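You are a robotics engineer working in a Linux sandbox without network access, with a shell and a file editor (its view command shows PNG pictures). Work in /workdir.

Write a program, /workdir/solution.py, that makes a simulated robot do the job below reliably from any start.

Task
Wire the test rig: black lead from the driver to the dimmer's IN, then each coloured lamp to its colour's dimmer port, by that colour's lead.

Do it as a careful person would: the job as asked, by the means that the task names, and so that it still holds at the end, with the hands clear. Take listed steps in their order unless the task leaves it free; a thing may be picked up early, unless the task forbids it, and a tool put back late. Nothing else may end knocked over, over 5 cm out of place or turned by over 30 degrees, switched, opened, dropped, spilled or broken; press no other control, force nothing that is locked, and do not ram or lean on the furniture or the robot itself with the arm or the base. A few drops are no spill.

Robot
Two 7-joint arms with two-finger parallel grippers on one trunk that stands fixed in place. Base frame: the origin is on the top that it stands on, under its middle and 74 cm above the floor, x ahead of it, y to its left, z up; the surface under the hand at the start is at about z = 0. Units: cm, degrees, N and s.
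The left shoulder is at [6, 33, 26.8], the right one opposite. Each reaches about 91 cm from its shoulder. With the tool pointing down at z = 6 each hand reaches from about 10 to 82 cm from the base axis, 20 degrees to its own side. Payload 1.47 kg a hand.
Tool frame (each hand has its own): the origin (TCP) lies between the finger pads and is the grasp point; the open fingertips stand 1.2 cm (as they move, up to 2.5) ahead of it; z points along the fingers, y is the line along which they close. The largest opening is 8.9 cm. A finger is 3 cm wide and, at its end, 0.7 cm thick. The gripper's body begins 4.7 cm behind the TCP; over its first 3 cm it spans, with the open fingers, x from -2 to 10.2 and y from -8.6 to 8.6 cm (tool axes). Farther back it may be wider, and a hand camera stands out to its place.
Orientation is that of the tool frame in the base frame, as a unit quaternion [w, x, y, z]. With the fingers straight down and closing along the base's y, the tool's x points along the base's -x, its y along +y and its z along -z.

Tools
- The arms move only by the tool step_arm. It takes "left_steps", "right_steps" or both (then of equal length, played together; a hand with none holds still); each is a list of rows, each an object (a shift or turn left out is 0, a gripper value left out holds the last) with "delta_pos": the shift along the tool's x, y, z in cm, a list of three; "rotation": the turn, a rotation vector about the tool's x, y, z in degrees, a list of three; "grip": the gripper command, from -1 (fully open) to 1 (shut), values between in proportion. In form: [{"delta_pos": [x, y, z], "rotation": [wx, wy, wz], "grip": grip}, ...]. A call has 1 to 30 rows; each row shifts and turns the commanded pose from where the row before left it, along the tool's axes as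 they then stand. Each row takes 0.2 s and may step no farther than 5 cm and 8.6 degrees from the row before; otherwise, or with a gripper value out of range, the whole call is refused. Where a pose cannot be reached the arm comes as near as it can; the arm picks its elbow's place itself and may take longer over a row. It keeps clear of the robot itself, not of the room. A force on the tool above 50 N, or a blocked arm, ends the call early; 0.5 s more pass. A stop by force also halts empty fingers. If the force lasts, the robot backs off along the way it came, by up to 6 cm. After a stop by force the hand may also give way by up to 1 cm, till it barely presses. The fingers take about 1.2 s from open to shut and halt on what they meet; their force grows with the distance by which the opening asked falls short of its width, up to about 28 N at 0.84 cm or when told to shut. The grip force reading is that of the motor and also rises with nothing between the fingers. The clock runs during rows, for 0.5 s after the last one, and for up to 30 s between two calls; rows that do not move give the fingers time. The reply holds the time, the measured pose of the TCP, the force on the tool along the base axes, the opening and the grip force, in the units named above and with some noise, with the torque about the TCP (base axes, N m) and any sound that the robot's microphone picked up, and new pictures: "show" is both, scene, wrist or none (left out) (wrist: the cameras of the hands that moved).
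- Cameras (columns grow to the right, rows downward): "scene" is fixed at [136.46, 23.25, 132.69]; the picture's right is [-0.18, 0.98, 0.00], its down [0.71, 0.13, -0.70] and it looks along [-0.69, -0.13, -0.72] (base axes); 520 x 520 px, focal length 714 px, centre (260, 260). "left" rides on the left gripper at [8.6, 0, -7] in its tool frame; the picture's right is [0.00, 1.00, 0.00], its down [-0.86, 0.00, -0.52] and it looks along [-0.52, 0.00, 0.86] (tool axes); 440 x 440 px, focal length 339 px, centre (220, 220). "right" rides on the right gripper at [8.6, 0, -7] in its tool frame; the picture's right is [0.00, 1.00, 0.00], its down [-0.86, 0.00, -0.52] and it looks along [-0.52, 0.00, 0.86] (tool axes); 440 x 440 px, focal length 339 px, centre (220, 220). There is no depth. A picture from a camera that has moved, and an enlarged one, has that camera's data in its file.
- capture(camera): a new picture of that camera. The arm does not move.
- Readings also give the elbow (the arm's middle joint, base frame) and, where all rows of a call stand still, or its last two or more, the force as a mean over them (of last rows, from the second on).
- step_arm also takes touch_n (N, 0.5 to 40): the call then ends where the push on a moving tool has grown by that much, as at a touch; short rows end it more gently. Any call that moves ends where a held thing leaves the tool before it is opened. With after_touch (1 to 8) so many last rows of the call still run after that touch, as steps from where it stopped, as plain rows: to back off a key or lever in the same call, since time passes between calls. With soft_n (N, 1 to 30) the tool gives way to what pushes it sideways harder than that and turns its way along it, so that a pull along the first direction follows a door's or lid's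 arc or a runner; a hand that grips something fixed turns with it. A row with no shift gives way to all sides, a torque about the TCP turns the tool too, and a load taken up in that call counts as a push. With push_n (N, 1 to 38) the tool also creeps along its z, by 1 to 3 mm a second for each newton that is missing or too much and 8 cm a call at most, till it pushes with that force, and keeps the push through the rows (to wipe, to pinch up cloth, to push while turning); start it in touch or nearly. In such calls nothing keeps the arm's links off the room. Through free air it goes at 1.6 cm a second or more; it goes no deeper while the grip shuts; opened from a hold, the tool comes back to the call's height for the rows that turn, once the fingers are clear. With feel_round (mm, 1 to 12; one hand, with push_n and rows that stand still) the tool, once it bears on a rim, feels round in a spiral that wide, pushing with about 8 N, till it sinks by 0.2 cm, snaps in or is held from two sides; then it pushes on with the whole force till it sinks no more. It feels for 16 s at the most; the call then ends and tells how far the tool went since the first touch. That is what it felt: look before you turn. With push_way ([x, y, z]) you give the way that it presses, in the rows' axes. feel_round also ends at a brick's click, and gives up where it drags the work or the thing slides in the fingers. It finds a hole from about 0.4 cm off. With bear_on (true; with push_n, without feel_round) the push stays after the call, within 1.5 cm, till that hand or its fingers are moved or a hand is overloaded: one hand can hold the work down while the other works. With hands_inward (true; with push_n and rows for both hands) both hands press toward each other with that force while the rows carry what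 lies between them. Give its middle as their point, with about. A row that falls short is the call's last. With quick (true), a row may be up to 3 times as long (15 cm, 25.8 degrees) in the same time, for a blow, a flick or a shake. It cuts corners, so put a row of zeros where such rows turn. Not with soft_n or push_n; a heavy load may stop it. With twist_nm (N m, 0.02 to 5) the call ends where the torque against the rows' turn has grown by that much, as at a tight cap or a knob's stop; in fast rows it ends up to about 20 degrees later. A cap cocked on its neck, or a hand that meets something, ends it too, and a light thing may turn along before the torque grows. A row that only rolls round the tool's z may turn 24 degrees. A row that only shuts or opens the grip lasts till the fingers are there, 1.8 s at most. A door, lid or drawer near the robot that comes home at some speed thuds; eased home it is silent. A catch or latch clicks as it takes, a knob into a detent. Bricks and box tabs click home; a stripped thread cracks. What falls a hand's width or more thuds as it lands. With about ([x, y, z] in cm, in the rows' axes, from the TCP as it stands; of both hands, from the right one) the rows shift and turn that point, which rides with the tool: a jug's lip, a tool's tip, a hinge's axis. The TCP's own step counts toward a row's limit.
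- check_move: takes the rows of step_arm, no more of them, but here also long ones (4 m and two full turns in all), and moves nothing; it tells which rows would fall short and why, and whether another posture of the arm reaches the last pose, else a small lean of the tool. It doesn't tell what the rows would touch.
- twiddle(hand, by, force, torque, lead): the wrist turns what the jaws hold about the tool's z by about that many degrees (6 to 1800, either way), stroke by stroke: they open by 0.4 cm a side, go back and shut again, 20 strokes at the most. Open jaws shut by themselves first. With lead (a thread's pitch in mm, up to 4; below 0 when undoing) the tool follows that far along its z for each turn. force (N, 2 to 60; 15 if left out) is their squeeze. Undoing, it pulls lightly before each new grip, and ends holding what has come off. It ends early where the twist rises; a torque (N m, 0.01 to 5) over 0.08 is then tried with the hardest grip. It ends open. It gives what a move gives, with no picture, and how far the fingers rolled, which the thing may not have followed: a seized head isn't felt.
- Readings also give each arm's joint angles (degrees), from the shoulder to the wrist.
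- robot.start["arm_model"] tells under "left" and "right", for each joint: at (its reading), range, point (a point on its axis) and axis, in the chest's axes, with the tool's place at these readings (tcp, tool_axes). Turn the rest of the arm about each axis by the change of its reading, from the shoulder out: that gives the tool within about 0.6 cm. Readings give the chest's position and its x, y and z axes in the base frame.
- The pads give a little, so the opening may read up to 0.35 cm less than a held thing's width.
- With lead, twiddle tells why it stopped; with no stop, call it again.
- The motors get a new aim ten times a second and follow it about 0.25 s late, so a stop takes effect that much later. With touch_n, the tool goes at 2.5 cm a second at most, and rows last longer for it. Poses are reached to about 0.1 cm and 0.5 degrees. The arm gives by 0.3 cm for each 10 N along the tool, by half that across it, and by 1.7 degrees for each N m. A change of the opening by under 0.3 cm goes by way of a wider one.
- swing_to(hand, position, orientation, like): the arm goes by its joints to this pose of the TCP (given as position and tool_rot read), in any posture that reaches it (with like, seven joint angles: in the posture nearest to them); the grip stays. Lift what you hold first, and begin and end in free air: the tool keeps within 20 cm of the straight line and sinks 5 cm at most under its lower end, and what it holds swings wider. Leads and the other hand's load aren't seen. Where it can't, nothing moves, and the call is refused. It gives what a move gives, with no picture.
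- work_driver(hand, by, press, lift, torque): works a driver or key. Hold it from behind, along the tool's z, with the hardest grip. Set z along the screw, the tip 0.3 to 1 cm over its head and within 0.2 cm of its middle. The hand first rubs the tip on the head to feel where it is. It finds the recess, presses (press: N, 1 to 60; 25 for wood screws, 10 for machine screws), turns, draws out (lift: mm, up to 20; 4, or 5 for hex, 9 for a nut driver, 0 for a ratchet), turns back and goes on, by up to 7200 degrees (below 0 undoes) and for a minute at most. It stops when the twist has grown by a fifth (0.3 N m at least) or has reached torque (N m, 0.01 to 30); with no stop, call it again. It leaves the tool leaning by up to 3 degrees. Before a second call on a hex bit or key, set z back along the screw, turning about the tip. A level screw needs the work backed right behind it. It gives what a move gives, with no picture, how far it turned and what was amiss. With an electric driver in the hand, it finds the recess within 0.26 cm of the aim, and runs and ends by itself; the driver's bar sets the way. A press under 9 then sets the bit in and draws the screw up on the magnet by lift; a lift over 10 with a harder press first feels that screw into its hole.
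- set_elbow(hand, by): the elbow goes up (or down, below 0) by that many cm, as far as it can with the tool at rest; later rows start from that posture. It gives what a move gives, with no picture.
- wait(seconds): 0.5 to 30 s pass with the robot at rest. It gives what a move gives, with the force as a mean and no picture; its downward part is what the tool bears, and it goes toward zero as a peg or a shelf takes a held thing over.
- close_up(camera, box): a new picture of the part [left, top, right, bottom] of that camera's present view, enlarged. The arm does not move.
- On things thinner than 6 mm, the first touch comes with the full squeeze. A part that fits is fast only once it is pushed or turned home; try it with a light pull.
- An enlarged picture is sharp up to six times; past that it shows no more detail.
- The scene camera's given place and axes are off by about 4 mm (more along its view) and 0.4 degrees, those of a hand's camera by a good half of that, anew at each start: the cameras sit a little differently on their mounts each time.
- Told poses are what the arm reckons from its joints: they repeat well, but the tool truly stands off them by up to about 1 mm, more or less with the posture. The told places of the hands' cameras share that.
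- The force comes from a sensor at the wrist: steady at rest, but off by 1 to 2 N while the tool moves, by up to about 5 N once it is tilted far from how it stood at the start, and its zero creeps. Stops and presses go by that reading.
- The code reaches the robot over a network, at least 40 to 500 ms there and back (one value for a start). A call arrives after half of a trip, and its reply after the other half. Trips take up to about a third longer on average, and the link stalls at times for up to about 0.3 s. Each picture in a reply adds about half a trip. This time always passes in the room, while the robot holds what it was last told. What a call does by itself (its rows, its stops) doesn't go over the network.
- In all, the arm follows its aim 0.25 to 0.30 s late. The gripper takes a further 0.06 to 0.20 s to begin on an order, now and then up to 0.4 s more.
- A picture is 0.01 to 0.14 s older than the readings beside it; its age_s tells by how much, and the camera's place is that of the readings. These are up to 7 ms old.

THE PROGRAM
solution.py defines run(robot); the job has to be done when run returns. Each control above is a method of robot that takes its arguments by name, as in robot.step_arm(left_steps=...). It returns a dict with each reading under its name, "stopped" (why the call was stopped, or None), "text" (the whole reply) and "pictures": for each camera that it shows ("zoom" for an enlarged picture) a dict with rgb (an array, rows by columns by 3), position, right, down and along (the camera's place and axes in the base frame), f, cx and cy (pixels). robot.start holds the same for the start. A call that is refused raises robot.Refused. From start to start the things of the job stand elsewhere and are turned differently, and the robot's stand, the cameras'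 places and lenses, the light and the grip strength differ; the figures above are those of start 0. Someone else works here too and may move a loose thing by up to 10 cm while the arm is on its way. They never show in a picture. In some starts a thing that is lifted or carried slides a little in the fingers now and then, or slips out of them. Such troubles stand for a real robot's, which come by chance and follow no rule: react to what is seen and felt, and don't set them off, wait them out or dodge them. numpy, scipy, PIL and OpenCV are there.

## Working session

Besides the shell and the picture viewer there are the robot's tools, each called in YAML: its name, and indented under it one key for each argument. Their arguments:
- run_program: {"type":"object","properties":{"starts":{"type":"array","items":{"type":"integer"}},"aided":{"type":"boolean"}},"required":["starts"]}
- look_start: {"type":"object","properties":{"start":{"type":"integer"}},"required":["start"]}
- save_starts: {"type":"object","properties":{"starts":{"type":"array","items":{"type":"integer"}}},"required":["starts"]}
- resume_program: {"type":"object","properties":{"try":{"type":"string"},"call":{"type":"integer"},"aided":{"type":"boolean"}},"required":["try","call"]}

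Start 0 reads:
time: 0.0
left_position: [36.32, 28.66, 32.25]
left_tool_rot: [0.0, 0.0, 1.0, 0.0]
left_force: [0.0, 0.0, 0.0]
left_ft_torque: [0.0, 0.0, 0.0]
left_gripper_width: 8.89
left_finger_force: 0.0
left_joint angles: [78.7, -55.9, -42.6, 129.0, -34.4, 96.9, -133.3]
left_elbow: [5.09, 55.4, 46.4]
right_position: [38.28, -8.22, 32.94]
right_tool_rot: [-0.001, 0.0, 1.0, 0.001]
right_force: [0.0, 0.0, 0.0]
right_ft_torque: [0.0, 0.0, 0.0]
right_gripper_width: 8.89
right_finger_force: 0.1
right_joint angles: [45.9, -14.2, -7.4, 115.0, -1.7, 79.1, -141.0]
right_elbow: [5.01, -35.01, 56.5]
chest position: [0.01, -0.01, 26.81]
chest axes: [[1.0, 0.0, 0.0], [0.0, 1.0, 0.0], [0.0, 0.0, 1.0]]
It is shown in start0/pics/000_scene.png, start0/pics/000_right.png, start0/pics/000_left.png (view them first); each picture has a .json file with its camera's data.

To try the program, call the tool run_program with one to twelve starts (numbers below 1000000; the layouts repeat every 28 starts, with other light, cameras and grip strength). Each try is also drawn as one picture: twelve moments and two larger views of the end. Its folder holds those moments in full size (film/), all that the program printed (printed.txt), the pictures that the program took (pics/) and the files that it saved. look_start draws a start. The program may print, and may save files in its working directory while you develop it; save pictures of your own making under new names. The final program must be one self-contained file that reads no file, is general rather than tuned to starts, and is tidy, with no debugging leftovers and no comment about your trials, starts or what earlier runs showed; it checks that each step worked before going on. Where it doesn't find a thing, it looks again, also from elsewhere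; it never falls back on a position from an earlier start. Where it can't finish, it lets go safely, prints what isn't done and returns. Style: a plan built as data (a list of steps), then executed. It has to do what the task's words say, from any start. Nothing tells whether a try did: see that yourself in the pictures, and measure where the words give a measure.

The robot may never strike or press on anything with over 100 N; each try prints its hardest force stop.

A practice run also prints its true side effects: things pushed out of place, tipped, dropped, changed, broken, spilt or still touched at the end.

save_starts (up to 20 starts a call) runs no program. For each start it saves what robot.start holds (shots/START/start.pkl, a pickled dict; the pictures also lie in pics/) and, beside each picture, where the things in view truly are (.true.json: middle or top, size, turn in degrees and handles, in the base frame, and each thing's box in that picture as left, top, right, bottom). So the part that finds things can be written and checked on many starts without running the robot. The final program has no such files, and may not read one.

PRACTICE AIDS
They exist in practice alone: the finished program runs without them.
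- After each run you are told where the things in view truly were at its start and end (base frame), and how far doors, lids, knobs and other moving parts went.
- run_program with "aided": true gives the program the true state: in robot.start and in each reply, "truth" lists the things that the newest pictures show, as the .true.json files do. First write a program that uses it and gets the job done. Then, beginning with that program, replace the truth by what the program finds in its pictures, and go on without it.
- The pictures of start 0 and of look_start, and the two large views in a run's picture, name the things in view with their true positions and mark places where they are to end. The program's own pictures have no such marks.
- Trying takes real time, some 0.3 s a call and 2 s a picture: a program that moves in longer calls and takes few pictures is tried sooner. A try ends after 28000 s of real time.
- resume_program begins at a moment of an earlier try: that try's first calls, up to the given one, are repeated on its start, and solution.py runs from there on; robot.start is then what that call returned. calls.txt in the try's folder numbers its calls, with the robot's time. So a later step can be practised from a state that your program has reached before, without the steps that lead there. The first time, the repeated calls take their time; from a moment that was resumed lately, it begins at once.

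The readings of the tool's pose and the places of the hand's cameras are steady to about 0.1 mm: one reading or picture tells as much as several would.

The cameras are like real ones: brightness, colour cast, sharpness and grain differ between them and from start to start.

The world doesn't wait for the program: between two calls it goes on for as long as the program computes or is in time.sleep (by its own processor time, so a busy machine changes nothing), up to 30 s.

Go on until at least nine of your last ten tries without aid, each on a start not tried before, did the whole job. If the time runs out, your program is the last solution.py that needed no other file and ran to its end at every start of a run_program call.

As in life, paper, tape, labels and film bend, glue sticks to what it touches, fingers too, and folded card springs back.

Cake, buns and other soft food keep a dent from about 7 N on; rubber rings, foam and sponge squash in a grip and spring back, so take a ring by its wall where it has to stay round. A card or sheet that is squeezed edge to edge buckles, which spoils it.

```bash
cd /workdir; ls -laR . | head -50; cat start0/pics/*.json; nproc; python3 -c "import cv2,scipy,numpy;print(cv2.__version__,scipy.__version__,numpy.__version__)"
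```

```text
.:
total 16
drwxr-xr-x  4 agent agent 4096 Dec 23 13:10 .
drwxr-xr-x 22 root  root  4096 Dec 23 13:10 ..
drwxr-xr-x  2 agent agent 4096 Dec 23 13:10 pics
drwxr-xr-x  3 agent agent 4096 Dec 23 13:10 start0

./pics:
total 8
drwxr-xr-x 2 agent agent 4096 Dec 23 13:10 .
drwxr-xr-x 4 agent agent 4096 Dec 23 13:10 ..

./start0:
total 12
drwxr-xr-x 3 agent agent 4096 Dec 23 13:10 .
drwxr-xr-x 4 agent agent 4096 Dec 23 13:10 ..
drwxr-xr-x 2 agent agent 4096 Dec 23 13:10 pics

./start0/pics:
total 888
drwxr-xr-x 2 agent agent   4096 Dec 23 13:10 .
drwxr-xr-x 3 agent agent   4096 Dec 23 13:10 ..
-rw-r--r-- 1 agent agent    191 Jan  1  1970 000_left.json
-rw-r--r-- 1 agent agent 234350 Jan  1  1970 000_left.png
-rw-r--r-- 1 agent agent    191 Jan  1  1970 000_right.json
-rw-r--r-- 1 agent agent 283805 Jan  1  1970 000_right.png
-rw-r--r-- 1 agent agent    197 Jan  1  1970 000_scene.json
-rw-r--r-- 1 agent agent 361256 Jan  1  1970 000_scene.png
{"position": [27.77, 28.67, 39.3], "right": [-0.0013, 1.0, -0.0006], "down": [0.8555, 0.0014, 0.5178], "along": [0.5178, 0.0003, -0.8555], "f": 338.7, "cx": 220.0, "cy": 220.0, "age_s": 0.03}{"position": [29.68, -8.26, 39.9], "right": [-0.0019, 1.0, 0.0018], "down": [0.8563, 0.0006, 0.5165], "along": [0.5165, 0.0025, -0.8563], "f": 338.7, "cx": 220.0, "cy": 220.0, "age_s": 0.028}{"position": [136.46, 23.25, 132.69], "right": [-0.1805, 0.9836, 0.0], "down": [0.7056, 0.1295, -0.6967], "along": [-0.6852, -0.1258, -0.7174], "f": 714.3, "cx": 260.0, "cy": 260.0, "age_s": 0.028}2
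4.12.0 1.16.1 2.3.5
```

View /workdir/start0/pics/000_scene.png

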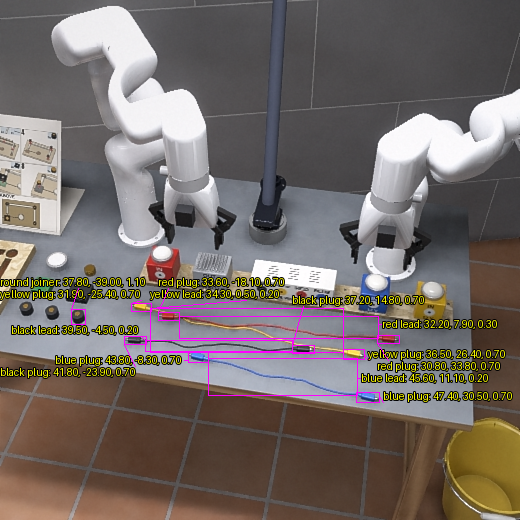

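View /workdir/start0/pics/000_right.png

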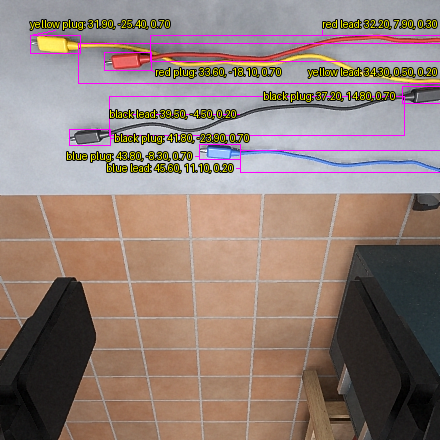

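View /workdir/start0/pics/000_left.png

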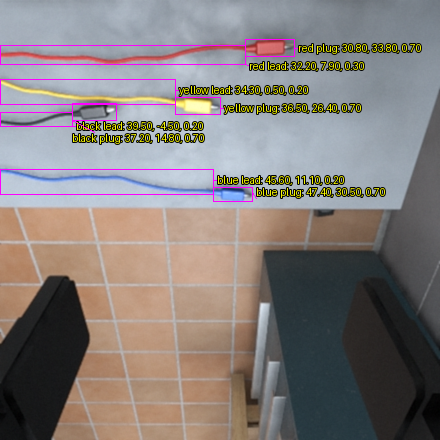

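save_starts:
  starts: [0,1,2,3,4,5,6,7,8,9,10,11,12,13]

```text
shots/0: start.pkl, pics/000_scene.true.json, pics/000_right.true.json, pics/000_left.true.json
shots/1: start.pkl, pics/000_scene.true.json, pics/000_right.true.json, pics/000_left.true.json
shots/2: start.pkl, pics/000_scene.true.json, pics/000_right.true.json, pics/000_left.true.json
shots/3: start.pkl, pics/000_scene.true.json, pics/000_right.true.json, pics/000_left.true.json
shots/4: start.pkl, pics/000_scene.true.json, pics/000_right.true.json, pics/000_left.true.json
shots/5: start.pkl, pics/000_scene.true.json, pics/000_right.true.json, pics/000_left.true.json
shots/6: start.pkl, pics/000_scene.true.json, pics/000_right.true.json, pics/000_left.true.json
shots/7: start.pkl, pics/000_scene.true.json, pics/000_right.true.json, pics/000_left.true.json
shots/8: start.pkl, pics/000_scene.true.json, pics/000_right.true.json, pics/000_left.true.json
shots/9: start.pkl, pics/000_scene.true.json, pics/000_right.true.json, pics/000_left.true.json
shots/10: start.pkl, pics/000_scene.true.json, pics/000_right.true.json, pics/000_left.true.json
shots/11: start.pkl, pics/000_scene.true.json, pics/000_right.true.json, pics/000_left.true.json
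shots/12: start.pkl, pics/000_scene.true.json, pics/000_right.true.json, pics/000_left.true.json
shots/13: start.pkl, pics/000_scene.true.json, pics/000_right.true.json, pics/000_left.true.json
```

save_starts:
  starts: [14,15,16,17,18,19,20,21,22,23,24,25,26,27]

```text
shots/14: start.pkl, pics/000_scene.true.json, pics/000_right.true.json, pics/000_left.true.json
shots/15: start.pkl, pics/000_scene.true.json, pics/000_right.true.json, pics/000_left.true.json
shots/16: start.pkl, pics/000_scene.true.json, pics/000_right.true.json, pics/000_left.true.json
shots/17: start.pkl, pics/000_scene.true.json, pics/000_right.true.json, pics/000_left.true.json
shots/18: start.pkl, pics/000_scene.true.json, pics/000_right.true.json, pics/000_left.true.json
shots/19: start.pkl, pics/000_scene.true.json, pics/000_right.true.json, pics/000_left.true.json
shots/20: start.pkl, pics/000_scene.true.json, pics/000_right.true.json, pics/000_left.true.json
shots/21: start.pkl, pics/000_scene.true.json, pics/000_right.true.json, pics/000_left.true.json
shots/22: start.pkl, pics/000_scene.true.json, pics/000_right.true.json, pics/000_left.true.json
shots/23: start.pkl, pics/000_scene.true.json, pics/000_right.true.json, pics/000_left.true.json
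shots/24: start.pkl, pics/000_scene.true.json, pics/000_right.true.json, pics/000_left.true.json
shots/25: start.pkl, pics/000_scene.true.json, pics/000_right.true.json, pics/000_left.true.json
shots/26: start.pkl, pics/000_scene.true.json, pics/000_right.true.json, pics/000_left.true.json
shots/27: start.pkl, pics/000_scene.true.json, pics/000_right.true.json, pics/000_left.true.json
```

```bash
cd /workdir; ls shots/0 shots/0/pics; cat shots/0/pics/000_scene.true.json; echo; python3 -c "
import pickle
d=pickle.load(open('shots/0/start.pkl','rb'))
for k,v in d.items():
    if k=='pictures':
        for c,p in v.items(): print(c,{a:(b.shape if a=='rgb' else b) for a,b in p.items()})
    else: print(k,':',v)
"
```

```text
shots/0:
pics
start.pkl

shots/0/pics:
000_left.json
000_left.png
000_left.true.json
000_right.json
000_right.png
000_right.true.json
000_scene.json
000_scene.png
000_scene.true.json
{"time_s": 0.0, "things": [{"name": "blue lead", "centre": [45.6, 11.1, 0.2], "corners": [[44.0, -6.1, 0.7], [44.0, -6.1, 0.7], [47.2, 28.2, 0.7], [47.2, 28.2, 0.7]], "top_z": 0.7, "box": [208, 358, 357, 395]}, {"name": "blue plug", "centre": [43.8, -8.3, 0.7], "size": [1.4, 1.4, 5.0], "yaw": -78.0, "tilt": 90, "foot_top_z": [0.0, 1.4], "box": [188, 352, 208, 362]}, {"name": "blue plug", "centre": [47.4, 30.5, 0.7], "size": [1.4, 1.4, 5.0], "yaw": 97.0, "tilt": 90, "foot_top_z": [0.0, 1.4], "box": [356, 392, 379, 402]}, {"name": "black lead", "centre": [39.5, -4.5, 0.2], "corners": [[37.5, 12.6, 0.7], [41.5, -21.6, 0.7], [41.5, -21.6, 0.7], [37.5, 12.6, 0.7]], "top_z": 0.7, "box": [145, 340, 292, 351]}, {"name": "black plug", "centre": [41.8, -23.9, 0.7], "size": [1.4, 1.4, 5.0], "yaw": -66.0, "tilt": 90, "foot_top_z": [0.0, 1.4], "box": [124, 336, 146, 344]}, {"name": "black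 plug", "centre": [37.2, 14.8, 0.7], "size": [1.4, 1.4, 5.0], "yaw": 113.0, "tilt": 90, "foot_top_z": [0.0, 1.4], "box": [292, 345, 314, 353]}, {"name": "yellow lead", "centre": [34.3, 0.5, 0.2], "corners": [[32.1, -23.1, 0.7], [32.1, -23.1, 0.7], [36.3, 24.1, 0.7], [36.3, 24.1, 0.7]], "top_z": 0.7, "box": [150, 308, 343, 352]}, {"name": "yellow plug", "centre": [31.9, -25.4, 0.7], "size": [1.4, 1.4, 5.0], "yaw": -179.0, "tilt": 90, "foot_top_z": [0.0, 1.4], "box": [131, 303, 151, 311]}, {"name": "yellow plug", "centre": [36.5, 26.4, 0.7], "size": [1.4, 1.4, 5.0], "yaw": 111.0, "tilt": 90, "foot_top_z": [0.0, 1.4], "box": [343, 349, 364, 359]}, {"name": "red lead", "centre": [32.2, 7.9, 0.3], "corners": [[30.9, 31.5, 0.7], [33.4, -15.8, 0.8], [33.4, -15.8, 0.8], [30.9, 31.5, 0.7]], "top_z": 0.8, "box": [179, 316, 378, 338]}, {"name": "red plug", "centre": [33.6, -18.1, 0.7], "size": [1.4, 1.4, 5.0], "yaw": -85.0, "tilt": 88, "foot_top_z": [0.0, 1.5], "box": [158, 312, 179, 320]}, {"name": "red plug", "centre": [30.8, 33.8, 0.7], "size": [1.4, 1.4, 5.0], "yaw": 152.0, "tilt": 90, "foot_top_z": [0.0, 1.4], "box": [377, 335, 399, 343]}, {"name": "round joiner", "centre": [37.8, -39.0, 1.1], "size": [3.0, 3.0, 2.2], "yaw": 90.0, "tilt": 0, "foot_top_z": [0.0, 2.2], "box": [71, 309, 85, 324]}]}
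stopped : None
text : time: 0.0
left_position: [36.32, 28.66, 32.25]
left_tool_rot: [0.0, 0.0, 1.0, 0.0]
left_force: [0.0, 0.0, 0.0]
left_ft_torque: [0.0, 0.0, 0.0]
left_gripper_width: 8.89
left_finger_force: 0.0
left_joint angles: [78.7, -55.9, -42.6, 129.0, -34.4, 96.9, -133.3]
left_elbow: [5.09, 55.4, 46.4]
right_position: [38.28, -8.22, 32.94]
right_tool_rot: [-0.001, 0.0, 1.0, 0.001]
right_force: [0.0, 0.0, 0.0]
right_ft_torque: [0.0, 0.0, 0.0]
right_gripper_width: 8.89
right_finger_force: 0.1
right_joint angles: [45.9, -14.2, -7.4, 115.0, -1.7, 79.1, -141.0]
right_elbow: [5.01, -35.01, 56.5]
chest position: [0.01, -0.01, 26.81]
chest axes: [[1.0, 0.0, 0.0], [0.0, 1.0, 0.0], [0.0, 0.0, 1.0]]
time : 0.0
left_position : [36.32, 28.66, 32.25]
left_tool_rot : [0.0, 0.0, 1.0, 0.0]
left_force : [0.0, 0.0, 0.0]
left_ft_torque : [0.0, 0.0, 0.0]
left_gripper_width : 8.89
left_finger_force : 0.0
left_joint angles : [78.7, -55.9, -42.6, 129.0, -34.4, 96.9, -133.3]
left_elbow : [5.09, 55.4, 46.4]
right_position : [38.28, -8.22, 32.94]
right_tool_rot : [-0.001, 0.0, 1.0, 0.001]
right_force : [0.0, 0.0, 0.0]
right_ft_torque : [0.0, 0.0, 0.0]
right_gripper_width : 8.89
right_finger_force : 0.1
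right_joint angles : [45.9, -14.2, -7.4, 115.0, -1.7, 79.1, -141.0]
right_elbow : [5.01, -35.01, 56.5]
chest position : [0.01, -0.01, 26.81]
chest axes : [[1.0, 0.0, 0.0], [0.0, 1.0, 0.0], [0.0, 0.0, 1.0]]
scene {'position': array([136.46,  23.25, 132.69]), 'right': array([-0.1805,  0.9836,  0.    ]), 'down': array([ 0.7056,  0.1295, -0.6967]), 'along': array([-0.6852, -0.1258, -0.7174]), 'f': 714.3, 'cx': 260.0, 'cy': 260.0, 'age_s': 0.028, 'rgb': (520, 520, 3)}
right {'position': array([29.68, -8.26, 39.9 ]), 'right': array([-0.0019,  1.    ,  0.0018]), 'down': array([8.563e-01, 6.000e-04, 5.165e-01]), 'along': array([ 0.5165,  0.0025, -0.8563]), 'f': 338.7, 'cx': 220.0, 'cy': 220.0, 'age_s': 0.028, 'rgb': (440, 440, 3)}
left {'position': array([27.77, 28.67, 39.3 ]), 'right': array([-1.3e-03,  1.0e+00, -6.0e-04]), 'down': array([0.8555, 0.0014, 0.5178]), 'along': array([ 5.178e-01,  3.000e-04, -8.555e-01]), 'f': 338.7, 'cx': 220.0, 'cy': 220.0, 'age_s': 0.03, 'rgb': (440, 440, 3)}
arm_model : {'left': {'at': [78.65, -55.9, -42.56, 129.02, -34.36, 96.91, -133.33], 'range': [[-175.0, 175.0], [-116.0, 118.0], [-175.0, 175.0], [-3.0, 181.0], [-175.0, 175.0], [-95.0, 178.0], [-175.0, 175.0]], 'point': [[6.0, 33.0, 0.0], [6.0, 33.0, 0.0], [1.23, 56.79, 16.43], [5.13, 55.36, 19.63], [31.11, 34.19, 30.12], [31.11, 34.19, 30.12], [36.33, 28.65, 20.43]], 'axis': [[0.0, 0.0, -1.0], [0.9804, 0.1968, 0.0], [0.163, -0.8118, -0.5607], [0.6475, 0.5168, -0.5601], [-0.681, 0.7223, -0.1208], [0.7276, 0.686, 0.0001], [-0.0004, 0.0003, 1.0]], 'slides': [False, False, False, False, False, False, False], 'tcp': [36.33, 28.65, 5.45], 'tool_axes': [[-1.0, 0.0002, -0.0004], [0.0002, 1.0, -0.0003], [0.0004, -0.0003, -1.0]]}, 'right': {'at': [45.89, -14.18, -7.37, 114.98, -1.7, 79.09, -140.97],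 'range': [[-175.0, 175.0], [-116.0, 118.0], [-175.0, 175.0], [-3.0, 181.0], [-175.0, 175.0], [-95.0, 178.0], [-175.0, 175.0]], 'point': [[6.0, -33.0, 0.0], [6.0, -33.0, 0.0], [1.0, -38.15, 28.41], [5.0, -35.0, 29.69], [32.4, -13.06, 30.81], [32.4, -13.06, 30.81], [38.29, -8.25, 21.11]], 'axis': [[0.0, 0.0, 1.0], [-0.718, 0.696, 0.0], [-0.1705, -0.1759, 0.9695], [-0.6255, 0.7796, 0.0314], [0.7621, 0.6192, -0.1892], [-0.6302, 0.7764, 0.0022], [-0.0013, 0.0018, -1.0]], 'slides': [False, False, False, False, False, False, False], 'tcp': [38.27, -8.23, 6.13], 'tool_axes': [[-1.0, -0.0006, 0.0013], [-0.0006, 1.0, 0.0018], [-0.0013, 0.0018, -1.0]]}}
```

```bash
cd /workdir; mkdir -p v; cat > mont.py <<'E'
import pickle,numpy as np,cv2,sys
ims=[]
for s in range(28):
    d=pickle.load(open(f'shots/{s}/start.pkl','rb'))
    im=d['pictures']['scene']['rgb'].copy()
    cv2.putText(im,str(s),(5,25),0,0.9,(255,255,0),2)
    ims.append(im)
    print(s,d['pictures']['scene']['position'],d['pictures']['scene']['f'],d['left_position'],d['right_position'],d['chest position'],d['pictures']['left']['f'],d['pictures']['right']['f'])
for k in range(5):
    sub=ims[k*6:k*6+6]
    while len(sub)<6: sub.append(sub[0]*0)
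    m=np.vstack([np.hstack(sub[:3]),np.hstack(sub[3:])])
    cv2.imwrite(f'v/m{k}.png',m[:,:,::-1])
E
python3 mont.py
```

```text
0 [136.46  23.25 132.69] 714.3 [36.32, 28.66, 32.25] [38.28, -8.22, 32.94] [0.01, -0.01, 26.81] 338.7 338.7
1 [96.24 12.58 64.75] 528.9 [38.55, 25.54, 29.1] [37.25, -12.21, 30.79] [0.01, -0.01, 26.79] 338.7 338.7
2 [136.53   3.87 133.69] 714.3 [39.68, 23.82, 31.83] [37.9, -9.94, 30.38] [0.0, -0.0, 26.8] 338.7 338.7
3 [94.71  3.21 70.13] 505.1 [38.23, 26.13, 30.59] [37.21, -12.44, 30.42] [0.0, -0.0, 26.8] 338.7 338.7
4 [117.29  38.89  88.92] 714.3 [40.32, 28.58, 31.93] [38.07, -9.18, 33.67] [0.0, -0.01, 26.78] 338.7 338.7
5 [97.59 14.01 63.86] 535.6 [40.43, 22.51, 27.9] [38.4, -7.72, 28.74] [-0.0, 0.02, 26.8] 338.7 338.7
6 [ 84.47 -10.84  76.49] 569.7 [35.04, 17.49, 38.22] [37.64, -10.53, 32.32] [-0.02, -0.01, 26.8] 338.7 338.7
7 [87.02 -9.78 78.82] 545.6 [41.52, 20.45, 27.41] [37.75, -10.61, 30.47] [-0.01, -0.01, 26.78] 338.7 338.7
8 [122.67   5.42  88.76] 714.3 [41.31, 20.98, 29.2] [37.75, -10.7, 36.71] [0.02, 0.01, 26.8] 338.7 338.7
9 [ 91.29  22.18 118.21] 714.3 [37.5, 27.1, 36.9] [38.37, -7.93, 28.57] [0.02, 0.01, 26.81] 338.7 338.7
10 [128.24 -15.11  79.6 ] 714.3 [38.58, 25.54, 33.74] [36.87, -13.23, 30.89] [-0.0, 0.0, 26.8] 338.7 338.7
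11 [ 80.62 -40.65  68.3 ] 584.3 [41.1, 21.33, 31.67] [38.4, -7.63, 35.78] [-0.0, 0.0, 26.81] 338.7 338.7
12 [94.2  27.16 70.2 ] 589.3 [39.32, 24.42, 32.74] [38.66, -6.24, 28.51] [-0.0, 0.02, 26.81] 338.7 338.7
13 [ 93.27 -16.24  63.21] 538.9 [41.76, 19.97, 32.0] [37.14, -12.33, 36.97] [-0.01, 0.0, 26.82] 338.7 338.7
14 [110.    34.93  96.25] 714.3 [32.52, 21.86, 36.12] [37.35, -11.7, 29.62] [0.01, -0.0, 26.8] 338.7 338.7
15 [ 85.13 -36.87  69.36] 572.1 [33.81, 19.58, 38.02] [37.24, -12.13, 31.65] [0.01, -0.02, 26.82] 338.7 338.7
16 [101.83  32.28 108.99] 714.3 [34.86, 17.95, 34.77] [37.46, -11.47, 36.65] [-0.01, -0.01, 26.79] 338.7 338.7
17 [86.64 11.8  81.03] 543.4 [39.38, 24.19, 28.54] [38.6, -6.65, 29.02] [-0.0, 0.02, 26.79] 338.7 338.7
18 [136.23  29.93 137.07] 714.3 [37.74, 26.82, 33.31] [38.31, -8.02, 34.91] [-0.01, -0.01, 26.8] 338.7 338.7
19 [114.72 -43.67  82.67] 714.3 [37.99, 26.34, 28.74] [37.29, -11.96, 33.57] [-0.02, -0.0, 26.81] 338.7 338.7
20 [124.87   2.85  85.31] 714.3 [39.77, 23.67, 28.71] [37.29, -12.0, 32.2] [-0.01, 0.0, 26.81] 338.7 338.7
21 [107.52 -18.08 104.66] 714.3 [34.99, 17.61, 35.68] [37.95, -9.64, 34.85] [-0.02, -0.01, 26.8] 338.7 338.7
22 [112.1   11.46  98.19] 714.3 [35.09, 17.3, 35.61] [37.95, -9.72, 37.44] [-0.0, -0.01, 26.78] 338.7 338.7
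23 [115.62  13.19 100.77] 714.3 [36.42, 14.33, 34.94] [36.13, -15.04, 34.89] [-0.0, -0.01, 26.79] 338.7 338.7
24 [89.17 23.53 75.79] 536.3 [35.61, 16.34, 36.3] [42.96, -17.28, 28.66] [-0.01, 0.01, 26.82] 338.7 338.7
25 [87.65 11.24 79.21] 552.5 [40.92, 21.53, 32.23] [37.61, -10.9, 37.13] [-0.02, -0.01, 26.79] 338.7 338.7
26 [84.9  16.63 74.38] 597.4 [40.33, 22.65, 28.74] [37.68, -10.38, 35.53] [0.0, -0.0, 26.8] 338.7 338.7
27 [89.12  7.11 81.92] 544.2 [38.54, 25.48, 37.99] [38.65, -6.35, 34.08] [-0.01, -0.0, 26.8] 338.7 338.7
```

View /workdir/v/m0.png

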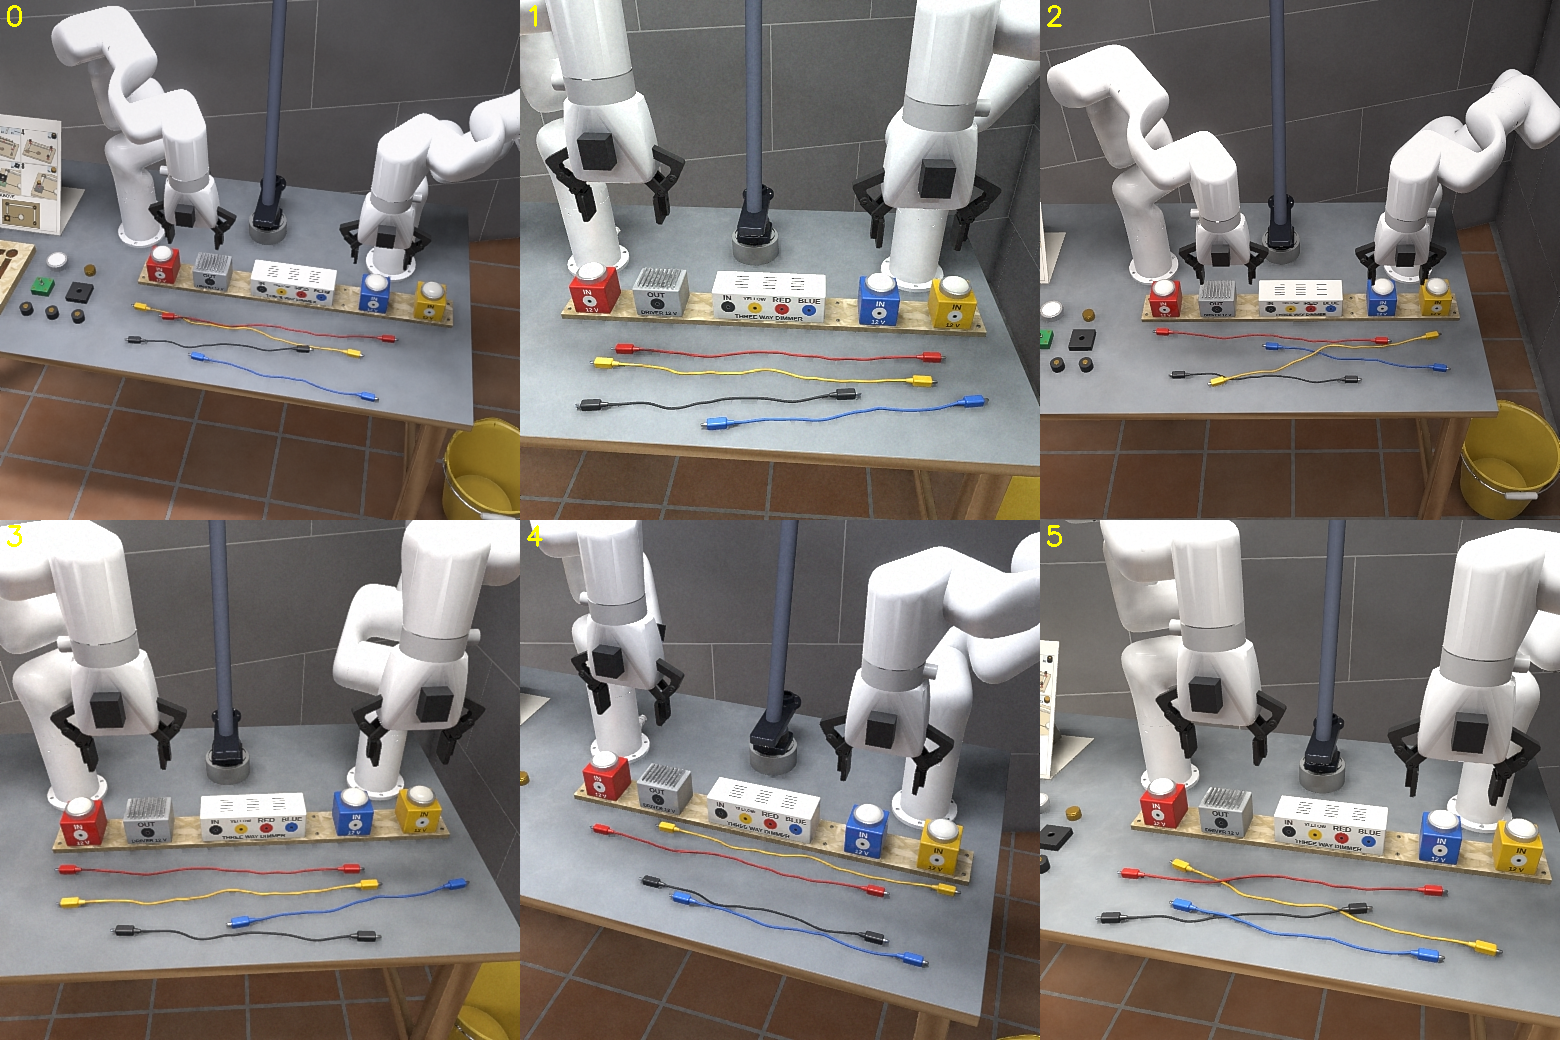

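View /workdir/v/m1.png

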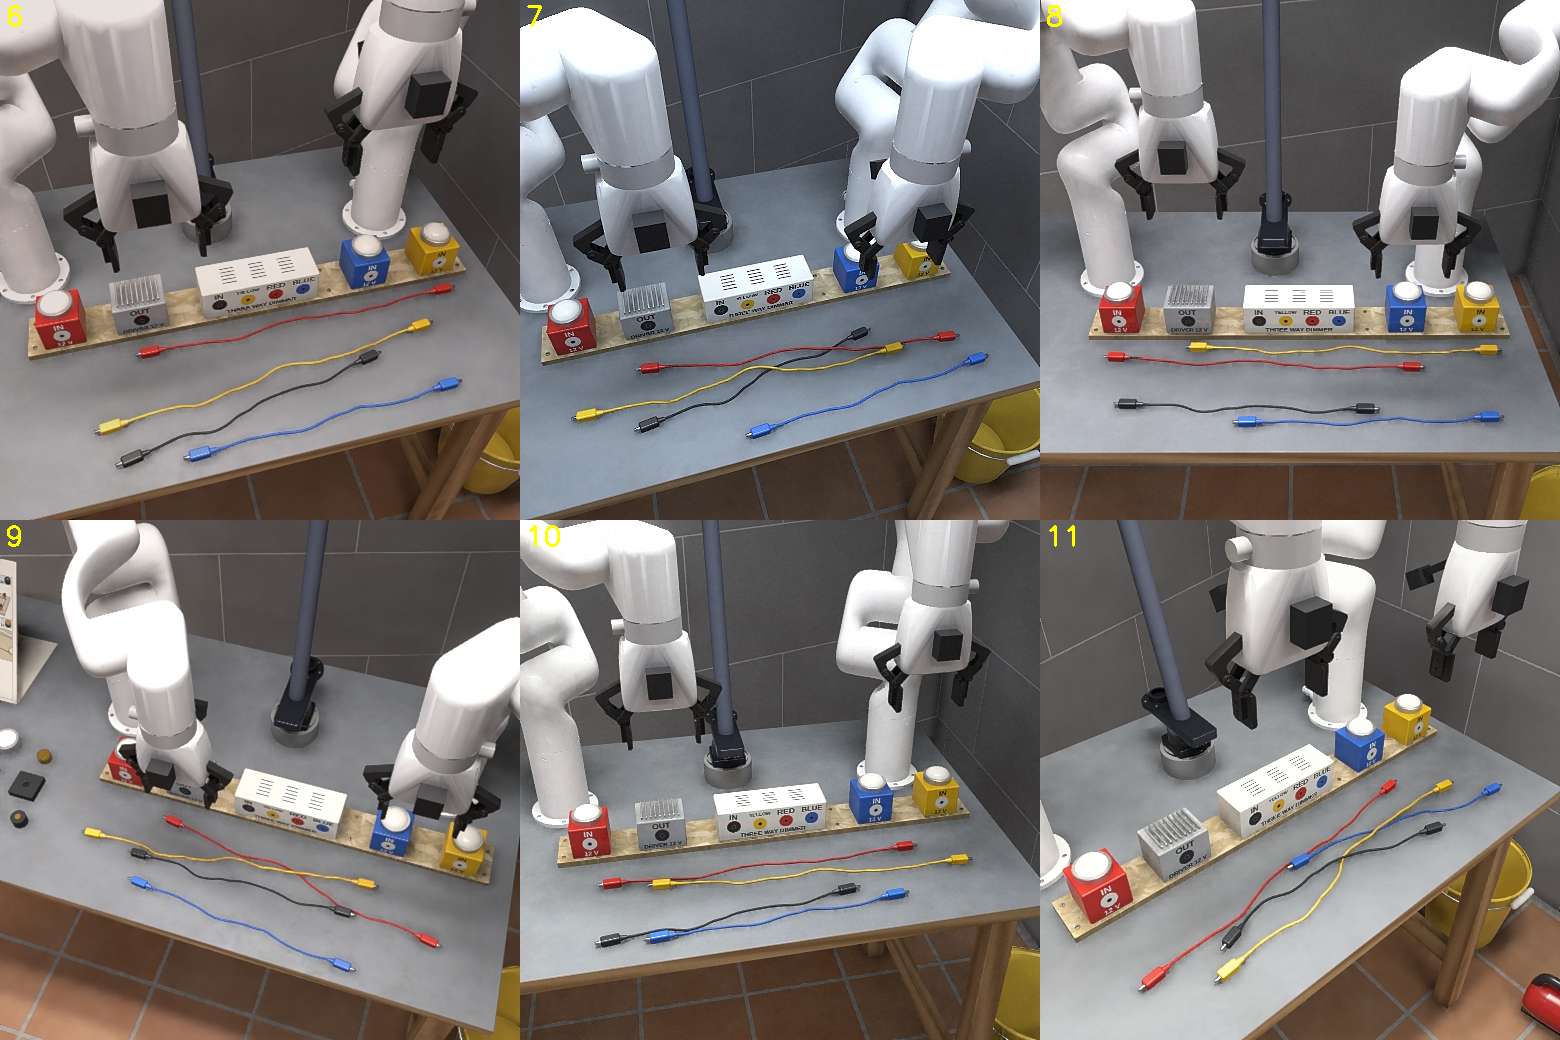

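View /workdir/v/m2.png

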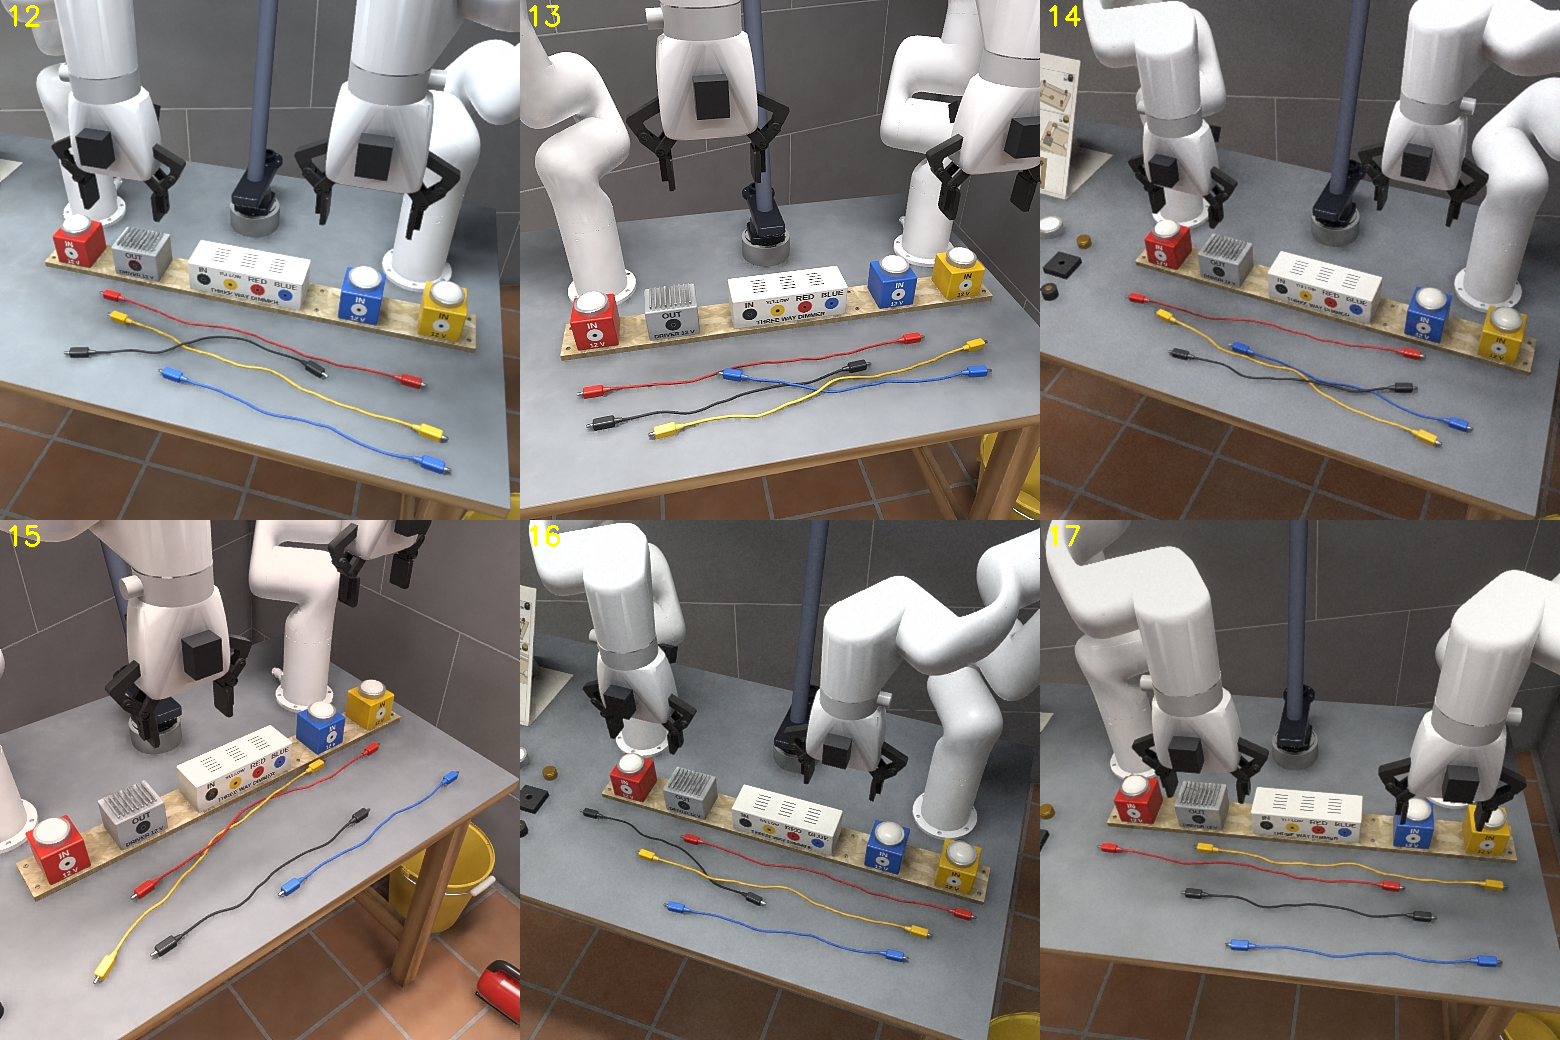

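View /workdir/v/m3.png

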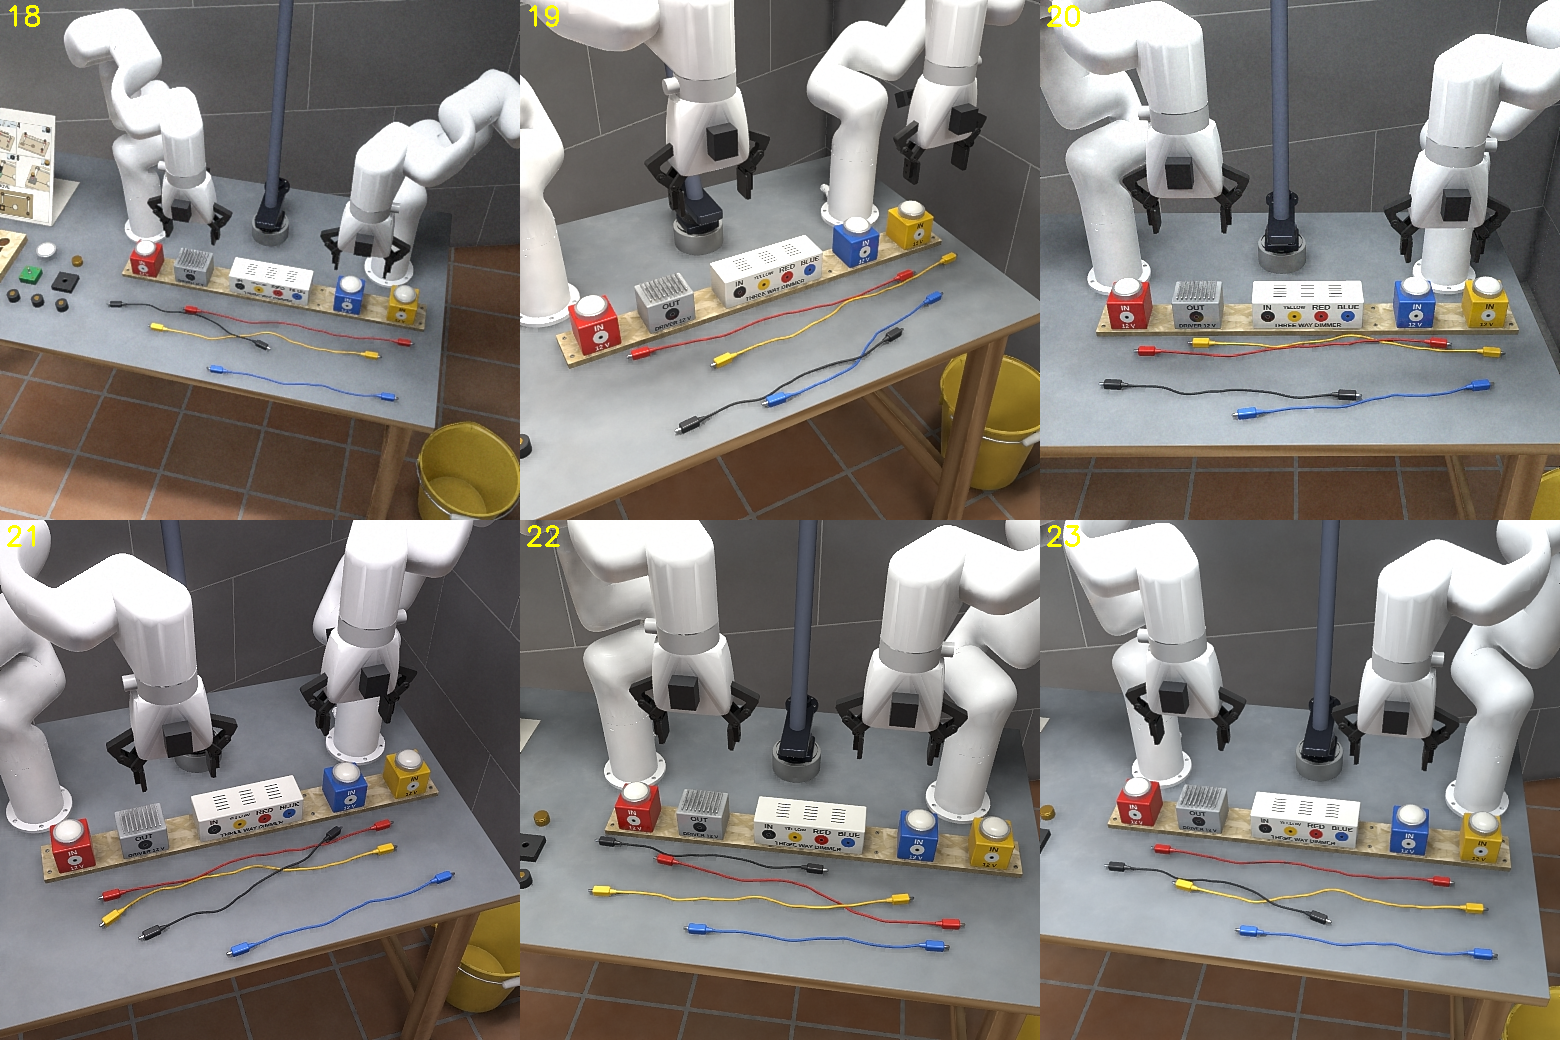

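View /workdir/v/m4.png

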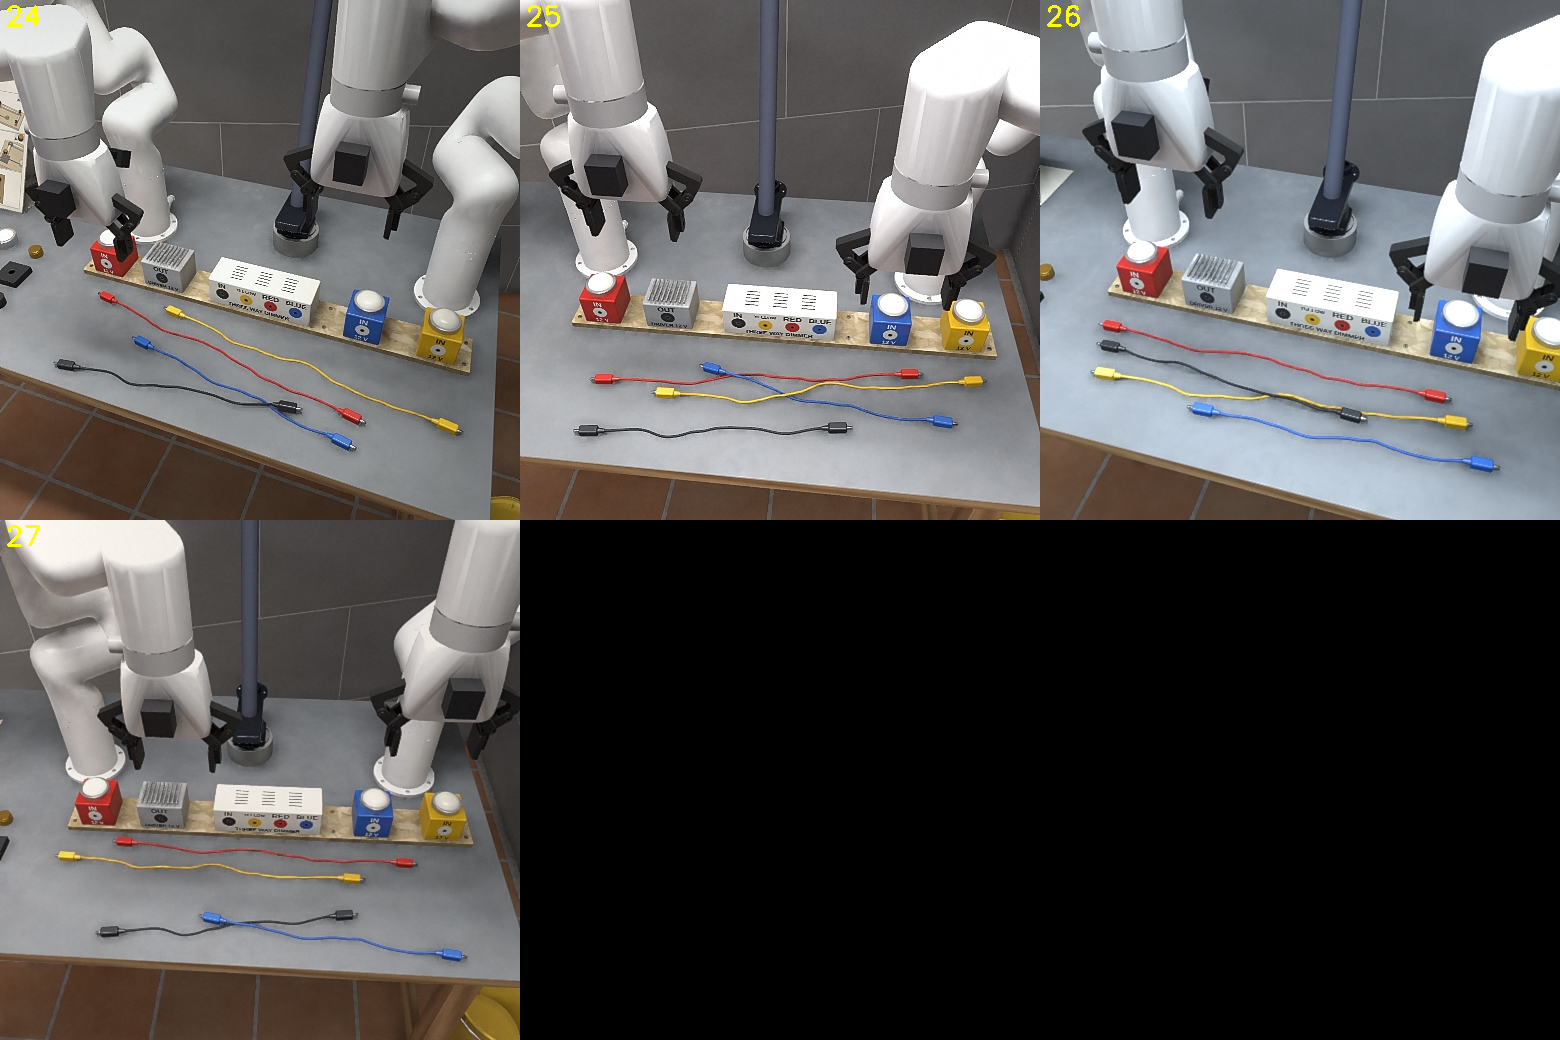

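```bash
cd /workdir; python3 -c "
import json
names=set()
for s in range(28):
    t=json.load(open(f'shots/{s}/pics/000_scene.true.json'))['things']
    for c in ('left','right','scene'):
        for x in json.load(open(f'shots/{s}/pics/000_{c}.true.json'))['things']: names.add(x['name'])
    print(s,' '.join(f\"{x['name'][:3]}({x['centre'][0]:.0f},{x['centre'][1]:.0f},{x['centre'][2]})\" for x in t if 'plug' in x['name']))
print(names)
"
```

```text
0 blu(44,-8,0.7) blu(47,30,0.7) bla(42,-24,0.7) bla(37,15,0.7) yel(32,-25,0.7) yel(36,26,0.7) red(34,-18,0.7) red(31,34,0.7)
1 blu(47,-1,0.7) blu(40,38,0.7) bla(44,-20,0.7) bla(40,18,0.7) yel(36,-21,0.7) yel(36,31,0.7) red(32,-19,0.7) red(31,33,0.7)
2 blu(32,-2,0.7) blu(39,37,0.7) bla(40,-23,0.7) bla(42,16,0.7) yel(42,-14,0.7) yel(30,36,0.7) red(28,-28,0.7) red(31,24,0.7)
3 blu(43,2,0.7) blu(37,40,0.7) bla(43,-17,0.7) bla(46,22,0.7) yel(37,-27,0.7) yel(36,25,0.7) red(29,-29,0.7) red(32,23,0.7)
4 blu(43,-2,0.7) blu(44,37,0.7) bla(41,-8,0.7) bla(41,30,0.7) yel(27,-12,0.7) yel(27,40,0.7) red(32,-23,0.7) red(31,29,0.7)
5 blu(42,-16,0.8) blu(44,23,0.7) bla(46,-26,0.7) bla(37,12,0.7) yel(33,-20,0.7) yel(41,31,0.7) red(36,-28,0.7) red(30,24,0.7)
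6 blu(47,-10,0.7) blu(45,29,0.7) bla(45,-19,0.7) bla(38,19,0.7) yel(40,-22,0.7) yel(34,30,0.7) red(28,-15,0.7) red(27,37,0.7)
7 blu(46,-1,0.7) blu(44,38,0.7) bla(41,-17,0.7) bla(33,21,0.7) yel(36,-26,0.7) yel(38,25,0.7) red(30,-16,0.7) red(38,35,0.7)
8 blu(44,-3,0.7) blu(44,36,0.7) bla(41,-23,0.7) bla(42,16,0.7) yel(27,-13,0.7) yel(28,39,0.7) red(30,-27,0.7) red(32,25,0.7)
9 blu(43,-17,0.7) blu(47,22,0.7) bla(38,-19,0.7) bla(37,20,0.7) yel(36,-29,0.7) yel(31,22,0.7) red(29,-16,0.7) red(38,35,0.7)
10 blu(46,-17,0.7) blu(43,22,0.7) bla(45,-24,0.7) bla(41,14,0.7) yel(33,-16,0.7) yel(37,36,0.7) red(31,-24,0.7) red(31,28,0.7)
11 blu(33,-1,0.7) blu(42,37,0.7) bla(38,-17,0.7) bla(42,21,0.7) yel(42,-20,0.7) yel(36,31,0.7) red(36,-28,0.7) red(30,23,0.7)
12 blu(42,-1,0.7) blu(47,38,0.7) bla(42,-16,0.7) bla(35,20,0.7) yel(34,-14,0.7) yel(42,38,0.7) red(29,-18,0.7) red(34,34,0.7)
13 blu(34,-12,0.7) blu(41,26,0.7) bla(39,-31,0.7) bla(36,8,0.7) yel(42,-22,0.7) yel(35,29,0.7) red(33,-33,0.7) red(32,19,0.7)
14 blu(37,-4,0.7) blu(39,34,0.7) bla(42,-14,0.7) bla(35,24,0.8) yel(35,-21,0.7) yel(43,30,0.7) red(33,-28,0.7) red(27,24,0.7)
15 blu(45,-2,0.7) blu(43,37,0.7) bla(43,-22,0.7) bla(40,17,0.7) yel(41,-30,0.7) yel(26,20,0.7) red(32,-20,0.7) red(28,31,0.7)
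16 blu(44,-8,0.7) blu(40,31,0.7) bla(30,-33,0.7) bla(37,4,0.7) yel(35,-18,0.7) yel(34,34,0.7) red(29,-12,0.7) red(28,40,0.7)
17 blu(46,-3,0.7) blu(44,36,0.7) bla(38,-13,0.7) bla(38,26,0.7) yel(28,-13,0.7) yel(30,39,0.7) red(30,-31,0.7) red(32,21,0.7)
18 blu(47,-2,0.7) blu(45,37,0.7) bla(34,-31,0.7) bla(38,7,0.8) yel(38,-19,0.7) yel(35,32,0.7) red(31,-13,0.7) red(29,39,0.7)
19 blu(47,-7,0.7) blu(38,30,0.7) bla(45,-21,0.7) bla(43,18,0.7) yel(35,-11,0.7) yel(30,41,0.7) red(27,-22,0.7) red(30,30,0.9)
20 blu(44,-5,0.7) blu(38,34,0.7) bla(38,-28,0.7) bla(40,11,0.7) yel(27,-14,0.7) yel(30,37,0.7) red(29,-23,0.7) red(27,28,0.7)
21 blu(47,-4,0.7) blu(43,35,0.7) bla(40,-17,0.7) bla(28,20,0.8) yel(35,-23,0.7) yel(34,28,0.7) red(31,-22,0.7) red(29,29,0.7)
22 blu(44,-11,0.7) blu(42,28,0.7) bla(27,-32,0.7) bla(28,7,0.7) yel(38,-30,0.7) yel(33,22,0.7) red(30,-20,0.7) red(37,30,0.7)
23 blu(45,-6,0.7) blu(44,33,0.7) bla(34,-33,0.7) bla(40,5,0.7) yel(37,-20,0.7) yel(34,32,0.7) red(29,-26,0.7) red(29,26,0.7)
24 blu(37,-17,0.7) blu(44,21,0.7) bla(46,-27,0.7) bla(41,11,0.9) yel(28,-16,0.7) yel(36,36,0.7) red(29,-30,0.7) red(39,21,0.7)
25 blu(32,-6,0.8) blu(38,33,0.7) bla(45,-23,0.7) bla(41,16,0.7) yel(37,-12,0.7) yel(30,39,0.7) red(36,-24,0.7) red(29,28,0.7)
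26 blu(42,-9,0.7) blu(40,30,0.7) bla(35,-27,0.7) bla(37,12,0.7) yel(40,-26,0.7) yel(34,26,0.7) red(31,-29,0.7) red(31,23,0.7)
27 blu(42,-3,0.8) blu(47,35,0.7) bla(46,-20,0.7) bla(40,19,0.7) yel(31,-32,0.7) yel(33,20,0.7) red(27,-22,0.7) red(29,30,0.7)
{'black lead', 'yellow plug', 'blue lead', 'yellow lead', 'red lead', 'round joiner', 'blue plug', 'red plug', 'black plug'}
```

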